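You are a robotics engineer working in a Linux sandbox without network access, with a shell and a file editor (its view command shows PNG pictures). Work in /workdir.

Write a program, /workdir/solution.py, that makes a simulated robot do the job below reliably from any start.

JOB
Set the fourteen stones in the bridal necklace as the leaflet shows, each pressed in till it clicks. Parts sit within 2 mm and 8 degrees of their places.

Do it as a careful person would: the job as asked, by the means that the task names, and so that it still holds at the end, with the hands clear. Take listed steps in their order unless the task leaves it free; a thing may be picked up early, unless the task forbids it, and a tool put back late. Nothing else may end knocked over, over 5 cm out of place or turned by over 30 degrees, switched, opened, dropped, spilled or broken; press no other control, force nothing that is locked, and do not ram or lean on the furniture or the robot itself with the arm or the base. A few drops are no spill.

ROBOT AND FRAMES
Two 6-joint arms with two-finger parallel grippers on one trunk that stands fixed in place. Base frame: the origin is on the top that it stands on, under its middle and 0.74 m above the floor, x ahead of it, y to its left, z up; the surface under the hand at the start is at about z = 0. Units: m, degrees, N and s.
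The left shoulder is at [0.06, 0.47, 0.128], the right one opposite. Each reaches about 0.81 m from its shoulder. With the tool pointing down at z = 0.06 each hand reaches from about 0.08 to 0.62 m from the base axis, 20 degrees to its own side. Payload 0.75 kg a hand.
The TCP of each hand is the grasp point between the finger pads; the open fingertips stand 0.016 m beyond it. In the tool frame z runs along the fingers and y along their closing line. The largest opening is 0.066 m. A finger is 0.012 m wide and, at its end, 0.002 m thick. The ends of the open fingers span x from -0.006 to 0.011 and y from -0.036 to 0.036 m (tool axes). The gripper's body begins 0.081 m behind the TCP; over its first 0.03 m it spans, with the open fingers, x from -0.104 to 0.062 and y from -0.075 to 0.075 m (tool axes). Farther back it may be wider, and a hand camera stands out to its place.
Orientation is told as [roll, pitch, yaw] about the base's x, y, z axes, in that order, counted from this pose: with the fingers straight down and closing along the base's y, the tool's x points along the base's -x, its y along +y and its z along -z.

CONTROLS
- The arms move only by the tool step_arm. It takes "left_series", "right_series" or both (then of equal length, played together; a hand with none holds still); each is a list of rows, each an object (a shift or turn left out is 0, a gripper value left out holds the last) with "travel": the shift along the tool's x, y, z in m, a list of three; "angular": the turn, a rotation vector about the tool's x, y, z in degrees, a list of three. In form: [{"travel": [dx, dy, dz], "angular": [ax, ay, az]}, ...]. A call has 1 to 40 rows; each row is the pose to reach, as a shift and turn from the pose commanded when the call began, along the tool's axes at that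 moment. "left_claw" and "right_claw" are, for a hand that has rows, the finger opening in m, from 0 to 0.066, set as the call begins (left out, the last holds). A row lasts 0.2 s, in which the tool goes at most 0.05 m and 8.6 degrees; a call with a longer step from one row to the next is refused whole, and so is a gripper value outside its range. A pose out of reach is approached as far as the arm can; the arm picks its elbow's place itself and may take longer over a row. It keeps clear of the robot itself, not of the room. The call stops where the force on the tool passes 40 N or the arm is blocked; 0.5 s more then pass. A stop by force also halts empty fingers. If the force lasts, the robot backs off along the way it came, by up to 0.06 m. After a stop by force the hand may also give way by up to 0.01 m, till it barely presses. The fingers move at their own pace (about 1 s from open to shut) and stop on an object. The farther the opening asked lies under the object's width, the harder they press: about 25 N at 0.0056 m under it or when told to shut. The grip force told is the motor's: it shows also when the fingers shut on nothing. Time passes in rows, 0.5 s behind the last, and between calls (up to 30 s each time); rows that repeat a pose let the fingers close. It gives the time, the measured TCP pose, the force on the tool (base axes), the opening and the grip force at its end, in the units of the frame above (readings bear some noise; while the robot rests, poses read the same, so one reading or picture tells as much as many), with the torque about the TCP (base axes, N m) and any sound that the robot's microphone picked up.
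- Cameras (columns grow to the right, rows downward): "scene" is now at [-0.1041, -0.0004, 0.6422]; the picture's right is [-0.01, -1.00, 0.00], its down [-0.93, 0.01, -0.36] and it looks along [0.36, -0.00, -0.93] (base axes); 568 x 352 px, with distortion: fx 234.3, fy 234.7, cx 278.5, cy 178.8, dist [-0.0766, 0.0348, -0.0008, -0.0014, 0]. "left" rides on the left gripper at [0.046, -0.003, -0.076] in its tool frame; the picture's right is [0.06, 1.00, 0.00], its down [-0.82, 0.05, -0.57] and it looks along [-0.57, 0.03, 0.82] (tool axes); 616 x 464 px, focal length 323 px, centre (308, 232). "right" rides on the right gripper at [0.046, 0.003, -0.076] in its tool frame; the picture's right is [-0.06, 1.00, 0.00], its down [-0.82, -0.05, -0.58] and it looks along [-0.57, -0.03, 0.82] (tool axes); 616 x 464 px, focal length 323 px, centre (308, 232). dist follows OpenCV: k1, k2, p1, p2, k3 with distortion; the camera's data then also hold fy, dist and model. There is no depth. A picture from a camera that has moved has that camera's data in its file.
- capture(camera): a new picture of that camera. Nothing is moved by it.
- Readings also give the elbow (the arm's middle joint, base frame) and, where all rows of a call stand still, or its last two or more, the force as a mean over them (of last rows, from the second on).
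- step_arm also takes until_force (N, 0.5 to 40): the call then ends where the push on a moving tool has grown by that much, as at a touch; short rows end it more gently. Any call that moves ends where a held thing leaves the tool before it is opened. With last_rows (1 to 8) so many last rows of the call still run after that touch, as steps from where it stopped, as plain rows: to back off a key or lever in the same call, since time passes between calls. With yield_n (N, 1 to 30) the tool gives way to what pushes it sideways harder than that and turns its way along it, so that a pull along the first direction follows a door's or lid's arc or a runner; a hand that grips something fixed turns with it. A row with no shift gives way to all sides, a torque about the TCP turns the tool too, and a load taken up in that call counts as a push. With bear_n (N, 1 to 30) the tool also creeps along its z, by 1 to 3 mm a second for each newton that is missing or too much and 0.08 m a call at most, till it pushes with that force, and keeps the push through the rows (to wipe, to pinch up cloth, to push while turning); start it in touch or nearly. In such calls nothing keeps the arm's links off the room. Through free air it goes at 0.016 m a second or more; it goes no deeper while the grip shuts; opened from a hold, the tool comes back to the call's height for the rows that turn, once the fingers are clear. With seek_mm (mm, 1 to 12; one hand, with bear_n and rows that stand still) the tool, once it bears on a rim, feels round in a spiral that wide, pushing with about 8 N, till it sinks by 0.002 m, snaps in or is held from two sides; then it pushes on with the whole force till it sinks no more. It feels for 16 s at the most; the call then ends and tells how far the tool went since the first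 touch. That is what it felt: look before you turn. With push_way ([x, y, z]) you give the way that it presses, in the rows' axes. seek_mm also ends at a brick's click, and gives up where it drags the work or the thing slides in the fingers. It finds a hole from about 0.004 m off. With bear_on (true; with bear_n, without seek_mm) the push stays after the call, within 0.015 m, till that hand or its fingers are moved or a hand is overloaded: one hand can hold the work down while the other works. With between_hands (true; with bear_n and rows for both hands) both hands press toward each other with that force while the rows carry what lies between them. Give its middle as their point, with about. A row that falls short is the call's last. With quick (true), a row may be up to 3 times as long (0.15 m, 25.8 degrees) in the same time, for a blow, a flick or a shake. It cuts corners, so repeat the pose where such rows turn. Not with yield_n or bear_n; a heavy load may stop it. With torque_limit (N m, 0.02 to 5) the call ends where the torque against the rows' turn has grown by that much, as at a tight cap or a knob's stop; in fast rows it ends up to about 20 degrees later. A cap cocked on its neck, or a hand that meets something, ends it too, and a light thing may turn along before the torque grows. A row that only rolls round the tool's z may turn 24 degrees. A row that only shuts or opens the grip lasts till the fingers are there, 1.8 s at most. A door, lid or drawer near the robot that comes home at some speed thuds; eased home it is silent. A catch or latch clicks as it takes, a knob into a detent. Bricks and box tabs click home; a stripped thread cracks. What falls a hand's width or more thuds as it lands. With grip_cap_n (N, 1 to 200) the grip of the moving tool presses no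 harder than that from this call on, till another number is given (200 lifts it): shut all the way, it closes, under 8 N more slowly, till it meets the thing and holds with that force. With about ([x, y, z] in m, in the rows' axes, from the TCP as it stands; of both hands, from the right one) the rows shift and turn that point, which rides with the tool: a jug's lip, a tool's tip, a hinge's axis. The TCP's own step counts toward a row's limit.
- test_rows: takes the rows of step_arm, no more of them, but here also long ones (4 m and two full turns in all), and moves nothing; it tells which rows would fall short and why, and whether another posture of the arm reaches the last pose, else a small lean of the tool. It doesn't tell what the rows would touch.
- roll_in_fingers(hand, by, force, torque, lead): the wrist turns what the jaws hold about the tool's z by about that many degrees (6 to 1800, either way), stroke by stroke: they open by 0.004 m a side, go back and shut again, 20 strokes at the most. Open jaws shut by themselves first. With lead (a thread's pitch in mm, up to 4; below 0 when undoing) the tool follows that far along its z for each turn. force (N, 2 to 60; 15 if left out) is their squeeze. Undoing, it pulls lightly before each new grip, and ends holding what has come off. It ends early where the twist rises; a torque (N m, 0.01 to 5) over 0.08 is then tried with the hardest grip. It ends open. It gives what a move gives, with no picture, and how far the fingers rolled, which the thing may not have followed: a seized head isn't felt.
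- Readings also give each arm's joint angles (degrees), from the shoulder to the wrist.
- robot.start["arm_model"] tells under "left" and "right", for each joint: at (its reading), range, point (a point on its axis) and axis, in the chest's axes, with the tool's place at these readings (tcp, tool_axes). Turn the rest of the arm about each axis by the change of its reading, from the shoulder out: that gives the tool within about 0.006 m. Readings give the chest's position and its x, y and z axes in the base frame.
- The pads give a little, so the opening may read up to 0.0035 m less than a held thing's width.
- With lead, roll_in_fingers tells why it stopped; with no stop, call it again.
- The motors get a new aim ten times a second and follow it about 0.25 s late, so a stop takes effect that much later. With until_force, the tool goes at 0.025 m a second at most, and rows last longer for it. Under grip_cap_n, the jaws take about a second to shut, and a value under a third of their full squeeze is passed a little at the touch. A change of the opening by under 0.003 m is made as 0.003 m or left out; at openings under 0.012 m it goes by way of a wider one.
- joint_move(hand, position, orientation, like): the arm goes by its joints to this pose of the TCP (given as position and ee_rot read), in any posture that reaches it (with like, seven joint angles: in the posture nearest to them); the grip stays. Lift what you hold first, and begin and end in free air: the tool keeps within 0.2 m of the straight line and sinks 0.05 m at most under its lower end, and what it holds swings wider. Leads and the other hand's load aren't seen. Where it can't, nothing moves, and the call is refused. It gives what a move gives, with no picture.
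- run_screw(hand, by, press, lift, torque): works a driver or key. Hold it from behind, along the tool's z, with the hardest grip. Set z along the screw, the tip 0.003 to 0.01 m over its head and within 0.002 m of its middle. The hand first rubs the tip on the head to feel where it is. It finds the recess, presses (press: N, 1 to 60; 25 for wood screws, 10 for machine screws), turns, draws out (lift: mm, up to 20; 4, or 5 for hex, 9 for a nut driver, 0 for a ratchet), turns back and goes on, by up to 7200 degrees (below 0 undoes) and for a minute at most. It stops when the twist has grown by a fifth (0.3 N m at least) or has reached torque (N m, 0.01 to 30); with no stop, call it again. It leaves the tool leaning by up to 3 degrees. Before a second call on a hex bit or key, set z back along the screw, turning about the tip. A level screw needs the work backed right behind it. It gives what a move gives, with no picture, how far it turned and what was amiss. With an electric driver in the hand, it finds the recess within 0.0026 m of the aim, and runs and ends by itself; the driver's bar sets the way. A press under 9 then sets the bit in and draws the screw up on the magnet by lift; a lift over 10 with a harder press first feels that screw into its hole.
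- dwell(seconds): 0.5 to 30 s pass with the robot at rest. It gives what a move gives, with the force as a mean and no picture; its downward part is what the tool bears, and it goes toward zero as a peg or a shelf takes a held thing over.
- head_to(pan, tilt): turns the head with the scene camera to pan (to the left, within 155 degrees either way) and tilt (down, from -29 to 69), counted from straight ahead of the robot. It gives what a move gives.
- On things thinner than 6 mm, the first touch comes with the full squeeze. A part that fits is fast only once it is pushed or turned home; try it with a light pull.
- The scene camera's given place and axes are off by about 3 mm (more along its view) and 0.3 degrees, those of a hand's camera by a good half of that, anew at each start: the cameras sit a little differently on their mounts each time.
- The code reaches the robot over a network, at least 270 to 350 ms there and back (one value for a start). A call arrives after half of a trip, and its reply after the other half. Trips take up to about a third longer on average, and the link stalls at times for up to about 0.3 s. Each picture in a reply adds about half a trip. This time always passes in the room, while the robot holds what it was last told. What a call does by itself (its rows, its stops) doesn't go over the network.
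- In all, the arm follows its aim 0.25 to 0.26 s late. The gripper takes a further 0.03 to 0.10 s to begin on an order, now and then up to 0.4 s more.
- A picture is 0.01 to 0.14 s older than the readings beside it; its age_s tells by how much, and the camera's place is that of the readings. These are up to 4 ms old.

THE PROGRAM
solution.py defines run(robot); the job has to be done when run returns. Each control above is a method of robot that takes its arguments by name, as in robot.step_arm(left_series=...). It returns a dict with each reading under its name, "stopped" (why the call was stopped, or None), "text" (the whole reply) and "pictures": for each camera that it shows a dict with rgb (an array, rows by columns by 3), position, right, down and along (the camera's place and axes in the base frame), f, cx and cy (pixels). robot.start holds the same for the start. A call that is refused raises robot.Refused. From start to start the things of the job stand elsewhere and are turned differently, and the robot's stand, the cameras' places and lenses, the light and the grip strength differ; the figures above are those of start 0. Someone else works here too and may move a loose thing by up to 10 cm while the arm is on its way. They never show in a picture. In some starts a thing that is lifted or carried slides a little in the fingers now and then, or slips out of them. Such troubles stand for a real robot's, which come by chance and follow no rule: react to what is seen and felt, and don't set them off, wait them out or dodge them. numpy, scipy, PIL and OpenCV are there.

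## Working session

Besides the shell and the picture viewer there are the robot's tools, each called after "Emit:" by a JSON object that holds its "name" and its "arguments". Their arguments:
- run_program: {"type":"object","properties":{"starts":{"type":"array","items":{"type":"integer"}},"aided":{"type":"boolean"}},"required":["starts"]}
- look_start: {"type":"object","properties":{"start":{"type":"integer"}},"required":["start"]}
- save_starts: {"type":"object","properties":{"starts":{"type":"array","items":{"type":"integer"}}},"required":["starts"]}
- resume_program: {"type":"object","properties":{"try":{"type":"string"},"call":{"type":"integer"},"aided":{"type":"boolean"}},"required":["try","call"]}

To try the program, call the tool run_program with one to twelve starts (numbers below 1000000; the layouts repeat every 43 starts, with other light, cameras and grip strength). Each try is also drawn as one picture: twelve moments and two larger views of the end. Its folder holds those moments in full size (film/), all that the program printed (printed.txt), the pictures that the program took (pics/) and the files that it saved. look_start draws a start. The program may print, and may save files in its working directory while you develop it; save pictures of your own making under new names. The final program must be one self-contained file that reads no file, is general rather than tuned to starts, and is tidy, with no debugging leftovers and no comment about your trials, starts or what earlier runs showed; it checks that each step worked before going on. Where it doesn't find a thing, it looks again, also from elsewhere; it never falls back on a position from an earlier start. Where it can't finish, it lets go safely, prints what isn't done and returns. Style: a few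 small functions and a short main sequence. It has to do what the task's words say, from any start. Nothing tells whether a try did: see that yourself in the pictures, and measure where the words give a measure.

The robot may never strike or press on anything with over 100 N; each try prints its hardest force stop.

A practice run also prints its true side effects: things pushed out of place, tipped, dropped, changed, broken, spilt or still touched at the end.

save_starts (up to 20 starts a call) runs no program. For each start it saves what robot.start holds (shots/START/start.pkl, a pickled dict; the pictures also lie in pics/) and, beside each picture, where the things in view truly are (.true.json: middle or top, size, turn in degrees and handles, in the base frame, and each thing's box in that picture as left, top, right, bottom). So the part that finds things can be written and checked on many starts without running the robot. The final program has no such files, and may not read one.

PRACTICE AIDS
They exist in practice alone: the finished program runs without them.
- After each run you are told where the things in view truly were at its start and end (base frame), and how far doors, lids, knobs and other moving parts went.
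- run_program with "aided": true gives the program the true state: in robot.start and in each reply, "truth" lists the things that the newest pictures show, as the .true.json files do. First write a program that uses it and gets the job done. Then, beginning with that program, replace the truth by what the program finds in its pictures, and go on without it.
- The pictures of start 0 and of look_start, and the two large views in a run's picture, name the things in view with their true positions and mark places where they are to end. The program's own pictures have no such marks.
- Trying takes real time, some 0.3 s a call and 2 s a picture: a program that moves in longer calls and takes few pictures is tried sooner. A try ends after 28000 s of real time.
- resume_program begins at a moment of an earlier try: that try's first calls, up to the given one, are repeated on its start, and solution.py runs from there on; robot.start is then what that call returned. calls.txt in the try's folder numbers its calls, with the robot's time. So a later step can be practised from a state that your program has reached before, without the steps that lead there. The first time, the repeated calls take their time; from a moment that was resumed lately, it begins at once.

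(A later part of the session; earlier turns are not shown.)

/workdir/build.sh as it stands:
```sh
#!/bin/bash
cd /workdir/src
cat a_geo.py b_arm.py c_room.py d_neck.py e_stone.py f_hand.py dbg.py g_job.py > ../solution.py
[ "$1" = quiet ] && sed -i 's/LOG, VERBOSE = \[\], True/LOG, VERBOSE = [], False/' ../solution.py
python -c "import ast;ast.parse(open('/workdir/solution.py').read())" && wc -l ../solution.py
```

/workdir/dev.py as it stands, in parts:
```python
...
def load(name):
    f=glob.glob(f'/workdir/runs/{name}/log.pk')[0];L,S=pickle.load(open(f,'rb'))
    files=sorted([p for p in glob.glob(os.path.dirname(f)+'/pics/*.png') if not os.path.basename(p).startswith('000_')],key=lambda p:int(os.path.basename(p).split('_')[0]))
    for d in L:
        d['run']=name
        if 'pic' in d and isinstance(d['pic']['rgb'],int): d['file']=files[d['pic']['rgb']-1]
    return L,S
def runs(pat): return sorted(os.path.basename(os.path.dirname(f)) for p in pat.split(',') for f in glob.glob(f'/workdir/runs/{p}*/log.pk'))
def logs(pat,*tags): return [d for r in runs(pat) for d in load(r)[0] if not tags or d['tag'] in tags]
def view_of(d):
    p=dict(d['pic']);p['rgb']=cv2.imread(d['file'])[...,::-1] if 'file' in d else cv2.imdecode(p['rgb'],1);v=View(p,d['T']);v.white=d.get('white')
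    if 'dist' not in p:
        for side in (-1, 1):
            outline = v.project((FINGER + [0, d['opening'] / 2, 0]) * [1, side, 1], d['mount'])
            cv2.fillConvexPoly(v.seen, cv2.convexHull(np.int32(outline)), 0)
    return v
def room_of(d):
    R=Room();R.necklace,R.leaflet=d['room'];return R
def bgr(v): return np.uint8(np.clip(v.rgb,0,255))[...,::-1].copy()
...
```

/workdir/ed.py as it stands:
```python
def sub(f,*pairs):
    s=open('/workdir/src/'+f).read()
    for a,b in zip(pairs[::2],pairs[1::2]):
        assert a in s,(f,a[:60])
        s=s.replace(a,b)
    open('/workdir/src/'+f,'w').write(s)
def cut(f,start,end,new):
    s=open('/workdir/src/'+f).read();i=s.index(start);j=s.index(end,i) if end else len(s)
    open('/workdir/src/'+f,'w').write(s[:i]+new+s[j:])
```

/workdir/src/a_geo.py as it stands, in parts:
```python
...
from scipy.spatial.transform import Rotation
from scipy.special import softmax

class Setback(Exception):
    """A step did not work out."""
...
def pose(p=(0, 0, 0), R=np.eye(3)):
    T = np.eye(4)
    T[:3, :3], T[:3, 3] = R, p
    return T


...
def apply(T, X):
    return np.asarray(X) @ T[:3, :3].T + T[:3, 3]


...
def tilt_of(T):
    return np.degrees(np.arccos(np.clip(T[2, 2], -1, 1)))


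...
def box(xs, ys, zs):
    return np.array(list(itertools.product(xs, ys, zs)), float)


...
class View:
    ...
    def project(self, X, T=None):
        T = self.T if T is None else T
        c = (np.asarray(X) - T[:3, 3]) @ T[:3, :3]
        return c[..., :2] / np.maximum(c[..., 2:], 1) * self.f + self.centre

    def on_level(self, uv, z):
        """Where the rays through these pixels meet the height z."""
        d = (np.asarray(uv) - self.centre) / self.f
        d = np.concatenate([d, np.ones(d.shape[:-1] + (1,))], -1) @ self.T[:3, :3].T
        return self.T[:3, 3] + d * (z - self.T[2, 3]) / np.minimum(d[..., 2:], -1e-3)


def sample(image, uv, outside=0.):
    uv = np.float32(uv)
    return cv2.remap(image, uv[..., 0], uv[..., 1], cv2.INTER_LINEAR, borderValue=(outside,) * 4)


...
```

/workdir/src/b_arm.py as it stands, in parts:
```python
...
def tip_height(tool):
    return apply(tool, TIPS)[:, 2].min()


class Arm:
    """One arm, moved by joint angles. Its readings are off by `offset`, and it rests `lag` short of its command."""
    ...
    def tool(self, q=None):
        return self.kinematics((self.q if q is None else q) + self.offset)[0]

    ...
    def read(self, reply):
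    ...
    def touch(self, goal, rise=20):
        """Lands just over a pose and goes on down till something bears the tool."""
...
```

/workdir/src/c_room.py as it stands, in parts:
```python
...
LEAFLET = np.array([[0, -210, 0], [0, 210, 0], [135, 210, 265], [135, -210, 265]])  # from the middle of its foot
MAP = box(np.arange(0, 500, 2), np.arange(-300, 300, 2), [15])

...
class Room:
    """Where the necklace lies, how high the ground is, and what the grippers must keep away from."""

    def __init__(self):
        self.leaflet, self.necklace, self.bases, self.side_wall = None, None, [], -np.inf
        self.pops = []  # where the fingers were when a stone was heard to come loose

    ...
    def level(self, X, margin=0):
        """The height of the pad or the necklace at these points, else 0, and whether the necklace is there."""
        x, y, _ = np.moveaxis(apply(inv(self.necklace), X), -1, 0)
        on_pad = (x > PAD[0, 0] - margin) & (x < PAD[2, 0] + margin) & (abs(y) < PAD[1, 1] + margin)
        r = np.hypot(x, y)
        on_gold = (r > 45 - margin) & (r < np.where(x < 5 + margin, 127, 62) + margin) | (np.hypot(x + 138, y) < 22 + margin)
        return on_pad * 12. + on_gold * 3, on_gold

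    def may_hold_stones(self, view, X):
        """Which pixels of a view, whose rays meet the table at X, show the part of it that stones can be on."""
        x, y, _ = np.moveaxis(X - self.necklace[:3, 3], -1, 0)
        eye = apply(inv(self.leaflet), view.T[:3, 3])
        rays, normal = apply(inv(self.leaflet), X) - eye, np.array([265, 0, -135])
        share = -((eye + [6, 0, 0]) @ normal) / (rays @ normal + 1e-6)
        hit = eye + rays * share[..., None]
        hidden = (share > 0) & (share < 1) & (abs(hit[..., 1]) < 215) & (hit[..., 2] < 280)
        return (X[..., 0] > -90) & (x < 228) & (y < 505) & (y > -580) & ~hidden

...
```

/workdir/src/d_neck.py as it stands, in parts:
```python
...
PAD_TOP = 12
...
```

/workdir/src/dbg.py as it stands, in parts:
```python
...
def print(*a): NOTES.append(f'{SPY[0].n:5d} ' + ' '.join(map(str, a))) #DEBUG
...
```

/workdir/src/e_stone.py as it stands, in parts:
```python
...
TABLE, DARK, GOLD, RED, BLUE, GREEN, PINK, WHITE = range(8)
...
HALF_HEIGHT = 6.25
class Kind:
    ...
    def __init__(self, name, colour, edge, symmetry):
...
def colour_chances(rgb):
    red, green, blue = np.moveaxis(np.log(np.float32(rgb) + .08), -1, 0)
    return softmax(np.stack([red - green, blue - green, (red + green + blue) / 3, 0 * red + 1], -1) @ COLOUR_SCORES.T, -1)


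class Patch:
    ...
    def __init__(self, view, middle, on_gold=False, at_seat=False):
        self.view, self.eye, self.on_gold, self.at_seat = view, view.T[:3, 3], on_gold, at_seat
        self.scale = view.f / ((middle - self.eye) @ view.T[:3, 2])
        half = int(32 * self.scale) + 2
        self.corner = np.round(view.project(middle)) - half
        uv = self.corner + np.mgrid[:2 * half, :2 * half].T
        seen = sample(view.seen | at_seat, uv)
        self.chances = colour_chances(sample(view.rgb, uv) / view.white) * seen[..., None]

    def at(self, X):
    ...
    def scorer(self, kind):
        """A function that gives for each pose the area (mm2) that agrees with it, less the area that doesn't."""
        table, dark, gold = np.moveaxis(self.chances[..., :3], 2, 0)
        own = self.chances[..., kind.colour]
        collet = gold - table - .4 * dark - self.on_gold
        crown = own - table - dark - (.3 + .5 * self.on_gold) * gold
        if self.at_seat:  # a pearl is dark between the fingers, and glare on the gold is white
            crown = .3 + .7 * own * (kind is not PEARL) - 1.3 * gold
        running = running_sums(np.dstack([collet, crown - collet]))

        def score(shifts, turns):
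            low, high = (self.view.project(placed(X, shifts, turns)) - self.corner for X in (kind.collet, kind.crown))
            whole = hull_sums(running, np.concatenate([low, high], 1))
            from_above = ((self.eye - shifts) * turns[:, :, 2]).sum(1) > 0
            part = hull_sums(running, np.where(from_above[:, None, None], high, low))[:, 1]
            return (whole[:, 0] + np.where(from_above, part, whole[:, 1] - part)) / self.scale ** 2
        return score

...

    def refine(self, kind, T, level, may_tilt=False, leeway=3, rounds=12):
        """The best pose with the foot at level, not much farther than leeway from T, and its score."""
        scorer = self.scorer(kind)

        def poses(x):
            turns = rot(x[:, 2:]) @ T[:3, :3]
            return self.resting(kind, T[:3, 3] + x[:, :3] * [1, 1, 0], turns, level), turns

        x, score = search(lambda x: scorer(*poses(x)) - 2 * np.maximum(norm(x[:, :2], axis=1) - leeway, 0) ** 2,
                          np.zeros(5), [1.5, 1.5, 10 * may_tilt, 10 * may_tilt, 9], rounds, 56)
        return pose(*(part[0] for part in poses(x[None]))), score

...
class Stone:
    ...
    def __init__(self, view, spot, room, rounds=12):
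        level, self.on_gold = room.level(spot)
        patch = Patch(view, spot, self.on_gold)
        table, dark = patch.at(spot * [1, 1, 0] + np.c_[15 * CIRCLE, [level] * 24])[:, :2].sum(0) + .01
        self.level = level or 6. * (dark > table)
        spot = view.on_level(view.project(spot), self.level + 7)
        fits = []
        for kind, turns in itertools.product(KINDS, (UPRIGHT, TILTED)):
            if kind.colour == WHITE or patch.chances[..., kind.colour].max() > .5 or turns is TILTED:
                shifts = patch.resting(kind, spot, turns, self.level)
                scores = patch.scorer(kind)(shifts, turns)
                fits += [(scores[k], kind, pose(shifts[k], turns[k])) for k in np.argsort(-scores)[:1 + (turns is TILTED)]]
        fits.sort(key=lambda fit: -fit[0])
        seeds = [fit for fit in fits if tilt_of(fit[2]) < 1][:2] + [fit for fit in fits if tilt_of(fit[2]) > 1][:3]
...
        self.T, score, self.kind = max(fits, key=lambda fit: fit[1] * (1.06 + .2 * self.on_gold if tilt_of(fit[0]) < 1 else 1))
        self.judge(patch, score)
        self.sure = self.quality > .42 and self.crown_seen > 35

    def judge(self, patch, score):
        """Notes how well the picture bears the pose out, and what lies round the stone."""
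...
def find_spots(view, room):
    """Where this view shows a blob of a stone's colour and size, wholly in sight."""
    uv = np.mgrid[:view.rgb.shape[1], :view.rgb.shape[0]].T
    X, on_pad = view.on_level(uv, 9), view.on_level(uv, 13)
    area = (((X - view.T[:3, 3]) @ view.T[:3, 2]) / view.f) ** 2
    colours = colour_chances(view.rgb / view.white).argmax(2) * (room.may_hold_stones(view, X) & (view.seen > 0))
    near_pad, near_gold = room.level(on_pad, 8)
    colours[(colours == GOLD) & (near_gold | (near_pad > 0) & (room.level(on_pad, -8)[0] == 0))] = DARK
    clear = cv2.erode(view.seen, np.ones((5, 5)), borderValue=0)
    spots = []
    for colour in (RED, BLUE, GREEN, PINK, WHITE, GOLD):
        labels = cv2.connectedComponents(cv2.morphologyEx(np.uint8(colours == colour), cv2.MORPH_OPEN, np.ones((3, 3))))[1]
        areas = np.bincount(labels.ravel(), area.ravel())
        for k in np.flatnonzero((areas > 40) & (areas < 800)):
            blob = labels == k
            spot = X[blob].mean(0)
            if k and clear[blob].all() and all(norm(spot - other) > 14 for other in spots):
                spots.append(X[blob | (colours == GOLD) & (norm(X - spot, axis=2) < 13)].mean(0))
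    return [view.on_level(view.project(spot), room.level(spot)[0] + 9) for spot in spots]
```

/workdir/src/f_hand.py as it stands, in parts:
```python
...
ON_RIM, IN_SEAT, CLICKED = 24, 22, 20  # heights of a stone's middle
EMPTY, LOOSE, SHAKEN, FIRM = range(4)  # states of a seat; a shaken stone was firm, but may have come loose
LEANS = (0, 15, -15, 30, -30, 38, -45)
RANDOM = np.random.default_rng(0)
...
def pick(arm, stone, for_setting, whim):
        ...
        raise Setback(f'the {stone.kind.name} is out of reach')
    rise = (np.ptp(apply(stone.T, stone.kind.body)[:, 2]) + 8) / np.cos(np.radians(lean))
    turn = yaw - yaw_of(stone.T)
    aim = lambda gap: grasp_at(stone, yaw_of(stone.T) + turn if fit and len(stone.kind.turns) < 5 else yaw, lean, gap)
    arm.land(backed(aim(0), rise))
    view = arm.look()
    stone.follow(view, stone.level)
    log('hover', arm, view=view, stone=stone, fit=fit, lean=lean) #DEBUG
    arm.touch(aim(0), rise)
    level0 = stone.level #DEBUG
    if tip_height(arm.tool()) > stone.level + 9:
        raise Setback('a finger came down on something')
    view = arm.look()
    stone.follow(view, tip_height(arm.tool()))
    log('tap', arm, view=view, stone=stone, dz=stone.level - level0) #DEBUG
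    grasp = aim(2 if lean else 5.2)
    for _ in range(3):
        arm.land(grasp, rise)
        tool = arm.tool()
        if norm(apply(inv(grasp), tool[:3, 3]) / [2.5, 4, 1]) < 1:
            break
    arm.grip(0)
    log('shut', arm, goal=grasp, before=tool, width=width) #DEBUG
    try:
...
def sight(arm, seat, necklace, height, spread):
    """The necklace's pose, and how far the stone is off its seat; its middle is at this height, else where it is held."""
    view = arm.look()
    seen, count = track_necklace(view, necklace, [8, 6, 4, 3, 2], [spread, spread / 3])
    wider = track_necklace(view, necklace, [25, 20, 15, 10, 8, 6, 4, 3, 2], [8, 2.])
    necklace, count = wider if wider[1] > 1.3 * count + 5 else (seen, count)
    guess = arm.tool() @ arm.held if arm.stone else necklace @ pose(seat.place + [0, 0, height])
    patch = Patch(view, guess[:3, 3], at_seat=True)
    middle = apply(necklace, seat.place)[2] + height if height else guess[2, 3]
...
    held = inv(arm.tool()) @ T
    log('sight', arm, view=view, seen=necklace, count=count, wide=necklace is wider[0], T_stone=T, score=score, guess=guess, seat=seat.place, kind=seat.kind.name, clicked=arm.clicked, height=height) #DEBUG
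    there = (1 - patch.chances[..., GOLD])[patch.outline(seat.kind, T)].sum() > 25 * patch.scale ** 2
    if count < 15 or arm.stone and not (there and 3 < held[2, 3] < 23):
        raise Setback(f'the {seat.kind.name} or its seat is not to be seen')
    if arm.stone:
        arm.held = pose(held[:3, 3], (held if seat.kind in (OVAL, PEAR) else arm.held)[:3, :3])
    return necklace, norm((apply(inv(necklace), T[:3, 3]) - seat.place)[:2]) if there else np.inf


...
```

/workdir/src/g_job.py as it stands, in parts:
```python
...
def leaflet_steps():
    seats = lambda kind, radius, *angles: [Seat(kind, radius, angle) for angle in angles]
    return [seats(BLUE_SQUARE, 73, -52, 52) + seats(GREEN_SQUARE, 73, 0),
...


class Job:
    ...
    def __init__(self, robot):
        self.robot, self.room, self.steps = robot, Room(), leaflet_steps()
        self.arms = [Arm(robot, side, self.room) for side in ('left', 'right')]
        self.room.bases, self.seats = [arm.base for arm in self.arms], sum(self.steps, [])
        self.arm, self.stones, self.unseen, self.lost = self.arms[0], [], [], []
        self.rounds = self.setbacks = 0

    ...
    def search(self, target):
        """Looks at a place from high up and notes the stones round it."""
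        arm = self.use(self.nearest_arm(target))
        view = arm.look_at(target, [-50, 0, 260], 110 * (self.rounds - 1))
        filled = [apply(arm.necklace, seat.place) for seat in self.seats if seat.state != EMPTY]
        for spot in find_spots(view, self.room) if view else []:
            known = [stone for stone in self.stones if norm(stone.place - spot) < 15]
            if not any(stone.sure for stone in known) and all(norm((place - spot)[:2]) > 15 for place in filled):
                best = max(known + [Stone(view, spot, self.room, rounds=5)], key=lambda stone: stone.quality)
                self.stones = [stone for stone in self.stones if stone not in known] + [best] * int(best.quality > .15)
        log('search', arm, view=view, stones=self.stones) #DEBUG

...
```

```bash
cd /workdir && cat > /tmp/p3.py <<'E'
from ed import *
sub('a_geo.py',"from scipy.special import softmax","from scipy.special import expit, softmax")
sub('e_stone.py',
"""        seen = sample(view.seen | at_seat, uv)
        self.chances = colour_chances(sample(view.rgb, uv) / view.white) * seen[..., None]
""","""        rgb, seen = sample(view.rgb, uv) / view.white + 1e-6, sample(view.seen | at_seat, uv)
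        self.chances = colour_chances(rgb) * seen[..., None]
        if at_seat:  # a pearl between the fingers is dark, and tinged by the gold round it
            self.chances[..., GOLD] *= expit(8 - 20 * (rgb[..., 2] + .02) / (rgb[..., 0] + .02))
""".replace(" + 1e-6,",","),
"        if self.at_seat:  # a pearl is dark between the fingers, and glare on the gold is white\n","        if self.at_seat:  # white may be glare\n",
'''    def refine(self, kind, T, level, may_tilt=False, leeway=3, rounds=12):
        """The best pose with the foot at level, not much farther than leeway from T, and its score."""
''','''    def refine(self, kind, T, level, ways=np.eye(3)[:2], may_tilt=False, leeway=3, rounds=12):
        """The best pose with the foot at level, shifted from T along two ways by about leeway at most, and its score."""
''',
"T[:3, 3] + x[:, :3] * [1, 1, 0], turns","T[:3, 3] + x[:, :2] @ ways, turns",
"""        fits = [(*patch.refine(kind, T, self.level, tilt_of(T) > 1, 8, rounds), kind) for _, kind, T in seeds]""",
"""        fits = [(*patch.refine(kind, T, self.level, may_tilt=tilt_of(T) > 1, leeway=8, rounds=rounds), kind)
                for _, kind, T in seeds]""",
"""    return [view.on_level(view.project(spot), room.level(spot)[0] + 9) for spot in spots]""",
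"""    spots = [view.on_level(view.project(spot), room.level(spot)[0] + 9) for spot in spots]
    return [spot for spot in spots if not room.near_set_stone(spot)]""",
'"""Where this view shows a blob of a stone\'s colour and size, wholly in sight."""','"""Where this view shows a blob of a stone\'s colour and size, wholly in sight and not in a seat that was filled."""')
sub('c_room.py','''    def __init__(self):
        self.leaflet, self.necklace, self.bases, self.side_wall = None, None, [], -np.inf
''','''    def __init__(self, seats):
        self.seats, self.leaflet, self.necklace, self.bases, self.side_wall = seats, None, None, [], -np.inf
''','''    def may_hold_stones(self''','''    def near_set_stone(self, point):
        return any(seat.state != EMPTY and norm((apply(self.necklace, seat.place) - point)[:2]) < 13 for seat in self.seats)

    def may_hold_stones(self''',
"MAP = box(","EMPTY, LOOSE, SHAKEN, FIRM = range(4)  # states of a seat; a shaken stone was firm, but may have come loose\nMAP = box(")
sub('f_hand.py',"EMPTY, LOOSE, SHAKEN, FIRM = range(4)  # states of a seat; a shaken stone was firm, but may have come loose\n","",
"    T, score = patch.refine(seat.kind, guess, middle - HALF_HEIGHT)\n    held = inv(arm.tool()) @ T\n",
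"""    ways = np.outer([1, 0], arm.tool()[:3, 0]) if arm.stone else np.eye(3)[:2]  # the fingers keep it between them
    T, score = patch.refine(seat.kind, guess, middle - HALF_HEIGHT, ways)
    held = inv(arm.tool()) @ T
""",
"arm.held = pose(held[:3, 3], (held","arm.held = pose(held[:3, 3] * [1, 0, 1], (held",
"""    arm.touch(aim(0), rise)
    level0 = stone.level #DEBUG
    if tip_height(arm.tool()) > stone.level + 9:
        raise Setback('a finger came down on something')
""","""    crown_seen = stone.crown_seen > 35
    arm.touch(aim(0), rise)
    level0 = stone.level #DEBUG
    step = tip_height(arm.tool()) - stone.level
    if step > 9:
        raise Setback('a finger came down on something')
""",
"grasp = aim(2 if lean else 5.2)","fit = fit and crown_seen and step < 3.5 + whim\n    grasp = aim(5.2 if fit or not (lean or whim or step > 3.5) else 2)")
sub('g_job.py',"""        self.robot, self.room, self.steps = robot, Room(), leaflet_steps()
        self.arms = [Arm(robot, side, self.room) for side in ('left', 'right')]
        self.room.bases, self.seats = [arm.base for arm in self.arms], sum(self.steps, [])
""","""        self.robot, self.steps = robot, leaflet_steps()
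        self.seats = sum(self.steps, [])
        self.room = Room(self.seats)
        self.arms = [Arm(robot, side, self.room) for side in ('left', 'right')]
        self.room.bases = [arm.base for arm in self.arms]
""","        filled = [apply(arm.necklace, seat.place) for seat in self.seats if seat.state != EMPTY]\n","",
" and all(norm((place - spot)[:2]) > 15 for place in filled):",":")
E
python /tmp/p3.py && sed -i 's/R=Room();/R=Room([]);/' dev.py && ./build.sh && python - <<'E'
from dev import *
c=[(d['stone']['crown_seen'],d['stone']['kind'],d['run'],d['n']) for d in logs('021,022,023','hover') if d['fit']]
print(sorted(c)[:8])
# how far from its seat does the blob of a set stone appear?
from s3 import true_neck
exec(open('src/g_job.py').read().split('class Job')[0])
seats=sum(leaflet_steps(),[]);E={}
for r in runs('023'):
    L,S=load(r);filled=[]
    for d in L:
        if d['tag']=='press':
            s=min(seats,key=lambda s:norm((apply(d['necklace'],s.place)-d['tool'][:3,3])[:2]))
            if s not in filled: filled.append(s)
        if d['tag'] in('search','inspect') and 'pic' in d and len(filled)>2 and (d['tag']=='search' or norm((d['tool']-d['necklace'])[:2,3])<220):
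            room=room_of(d)
            for sp in find_spots(view_of(d),room):
                e=min(norm((apply(room.necklace,s.place)-sp)[:2]) for s in filled)
                if e<20: E.setdefault(d['tag'],[]).append(e)
for k,v in E.items(): print(k,np.histogram(v,np.arange(0,21,2))[0])
E
```

```text
1190 ../solution.py
[(np.float64(0.0), 'green square', '022_start47', 70), (np.float64(0.0), 'green square', '022_start66', 70), (np.float64(0.0), 'pink round', '022_start32', 252), (np.float64(71.93691563705522), 'pink round', '022_start74', 388), (np.float64(81.20898970233958), 'pearl', '023_start92', 246), (np.float64(81.47738689569334), 'pink round', '022_start50', 346), (np.float64(86.63779356291404), 'pink round', '023_start99', 325), (np.float64(87.44906540641158), 'pink round', '022_start66', 340)]
inspect [221  34   8   2   0   1   3   7   0   3]
search [7 7 0 0 0 0 0 0 2 0]
```

```bash
cd /workdir && cat > /tmp/p4.py <<'E'
from ed import *
sub('f_hand.py',"step < 3.5 + whim","(step < 3.5 or on_pad)","    crown_seen = stone.crown_seen > 35\n","    crown_seen, on_pad = stone.crown_seen > 35, stone.level == PAD_TOP\n")
sub('e_stone.py',"""        self.judge(patch, score)
        self.sure =""","""        self.judge(patch, 0 if room.near_set_stone(self.place) else score)
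        self.sure =""")
E
python /tmp/p4.py && ./build.sh && sed -n '/^def pick/,/^def set_down/p' src/f_hand.py
```

```text
1190 ../solution.py
def pick(arm, stone, for_setting, whim):
    """Takes the stone; tells whether it is held so that it can go into a seat."""
    for yaw, lean, width, fit in grasps(arm, stone, for_setting, whim):
        if arm.approach(grasp_at(stone, yaw, lean, 0), width + 17):
            break
    else:
        raise Setback(f'the {stone.kind.name} is out of reach')
    rise = (np.ptp(apply(stone.T, stone.kind.body)[:, 2]) + 8) / np.cos(np.radians(lean))
    turn = yaw - yaw_of(stone.T)
    aim = lambda gap: grasp_at(stone, yaw_of(stone.T) + turn if fit and len(stone.kind.turns) < 5 else yaw, lean, gap)
    arm.land(backed(aim(0), rise))
    view = arm.look()
    stone.follow(view, stone.level)
    log('hover', arm, view=view, stone=stone, fit=fit, lean=lean) #DEBUG
    crown_seen, on_pad = stone.crown_seen > 35, stone.level == PAD_TOP
    arm.touch(aim(0), rise)
    level0 = stone.level #DEBUG
    step = tip_height(arm.tool()) - stone.level
    if step > 9:
        raise Setback('a finger came down on something')
    view = arm.look()
    stone.follow(view, tip_height(arm.tool()))
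    log('tap', arm, view=view, stone=stone, dz=stone.level - level0) #DEBUG
    fit = fit and crown_seen and (step < 3.5 or on_pad)
    grasp = aim(5.2 if fit or not (lean or whim or step > 3.5) else 2)
    for _ in range(3):
        arm.land(grasp, rise)
        tool = arm.tool()
        if norm(apply(inv(grasp), tool[:3, 3]) / [2.5, 4, 1]) < 1:
            break
    arm.grip(0)
    log('shut', arm, goal=grasp, before=tool, width=width) #DEBUG
    try:
        if arm.opening < 8:
            raise Setback(f'the fingers missed the {stone.kind.name}')
        arm.withdraw()
    except Setback:
        arm.let_go()
        raise
    arm.stone, arm.held = stone, pose(apply(inv(tool), stone.place) * [1, 0, 1], (inv(grasp) @ stone.T)[:3, :3])
    print(f'  pick {arm.side[0]} {stone.kind.name} at {stone.place.round()} tilt {tilt_of(stone.T):.0f} q {stone.quality:.2f} fit {int(fit)} lean {lean} dz {stone.level - level0:.1f} open {arm.opening - width:.1f} held {arm.held[:3, 3].round(1)}') if VERBOSE else 0 #DEBUG
    return fit and abs(arm.opening + 1.2 - width) < 1.8


def set_down(arm, spots):
```

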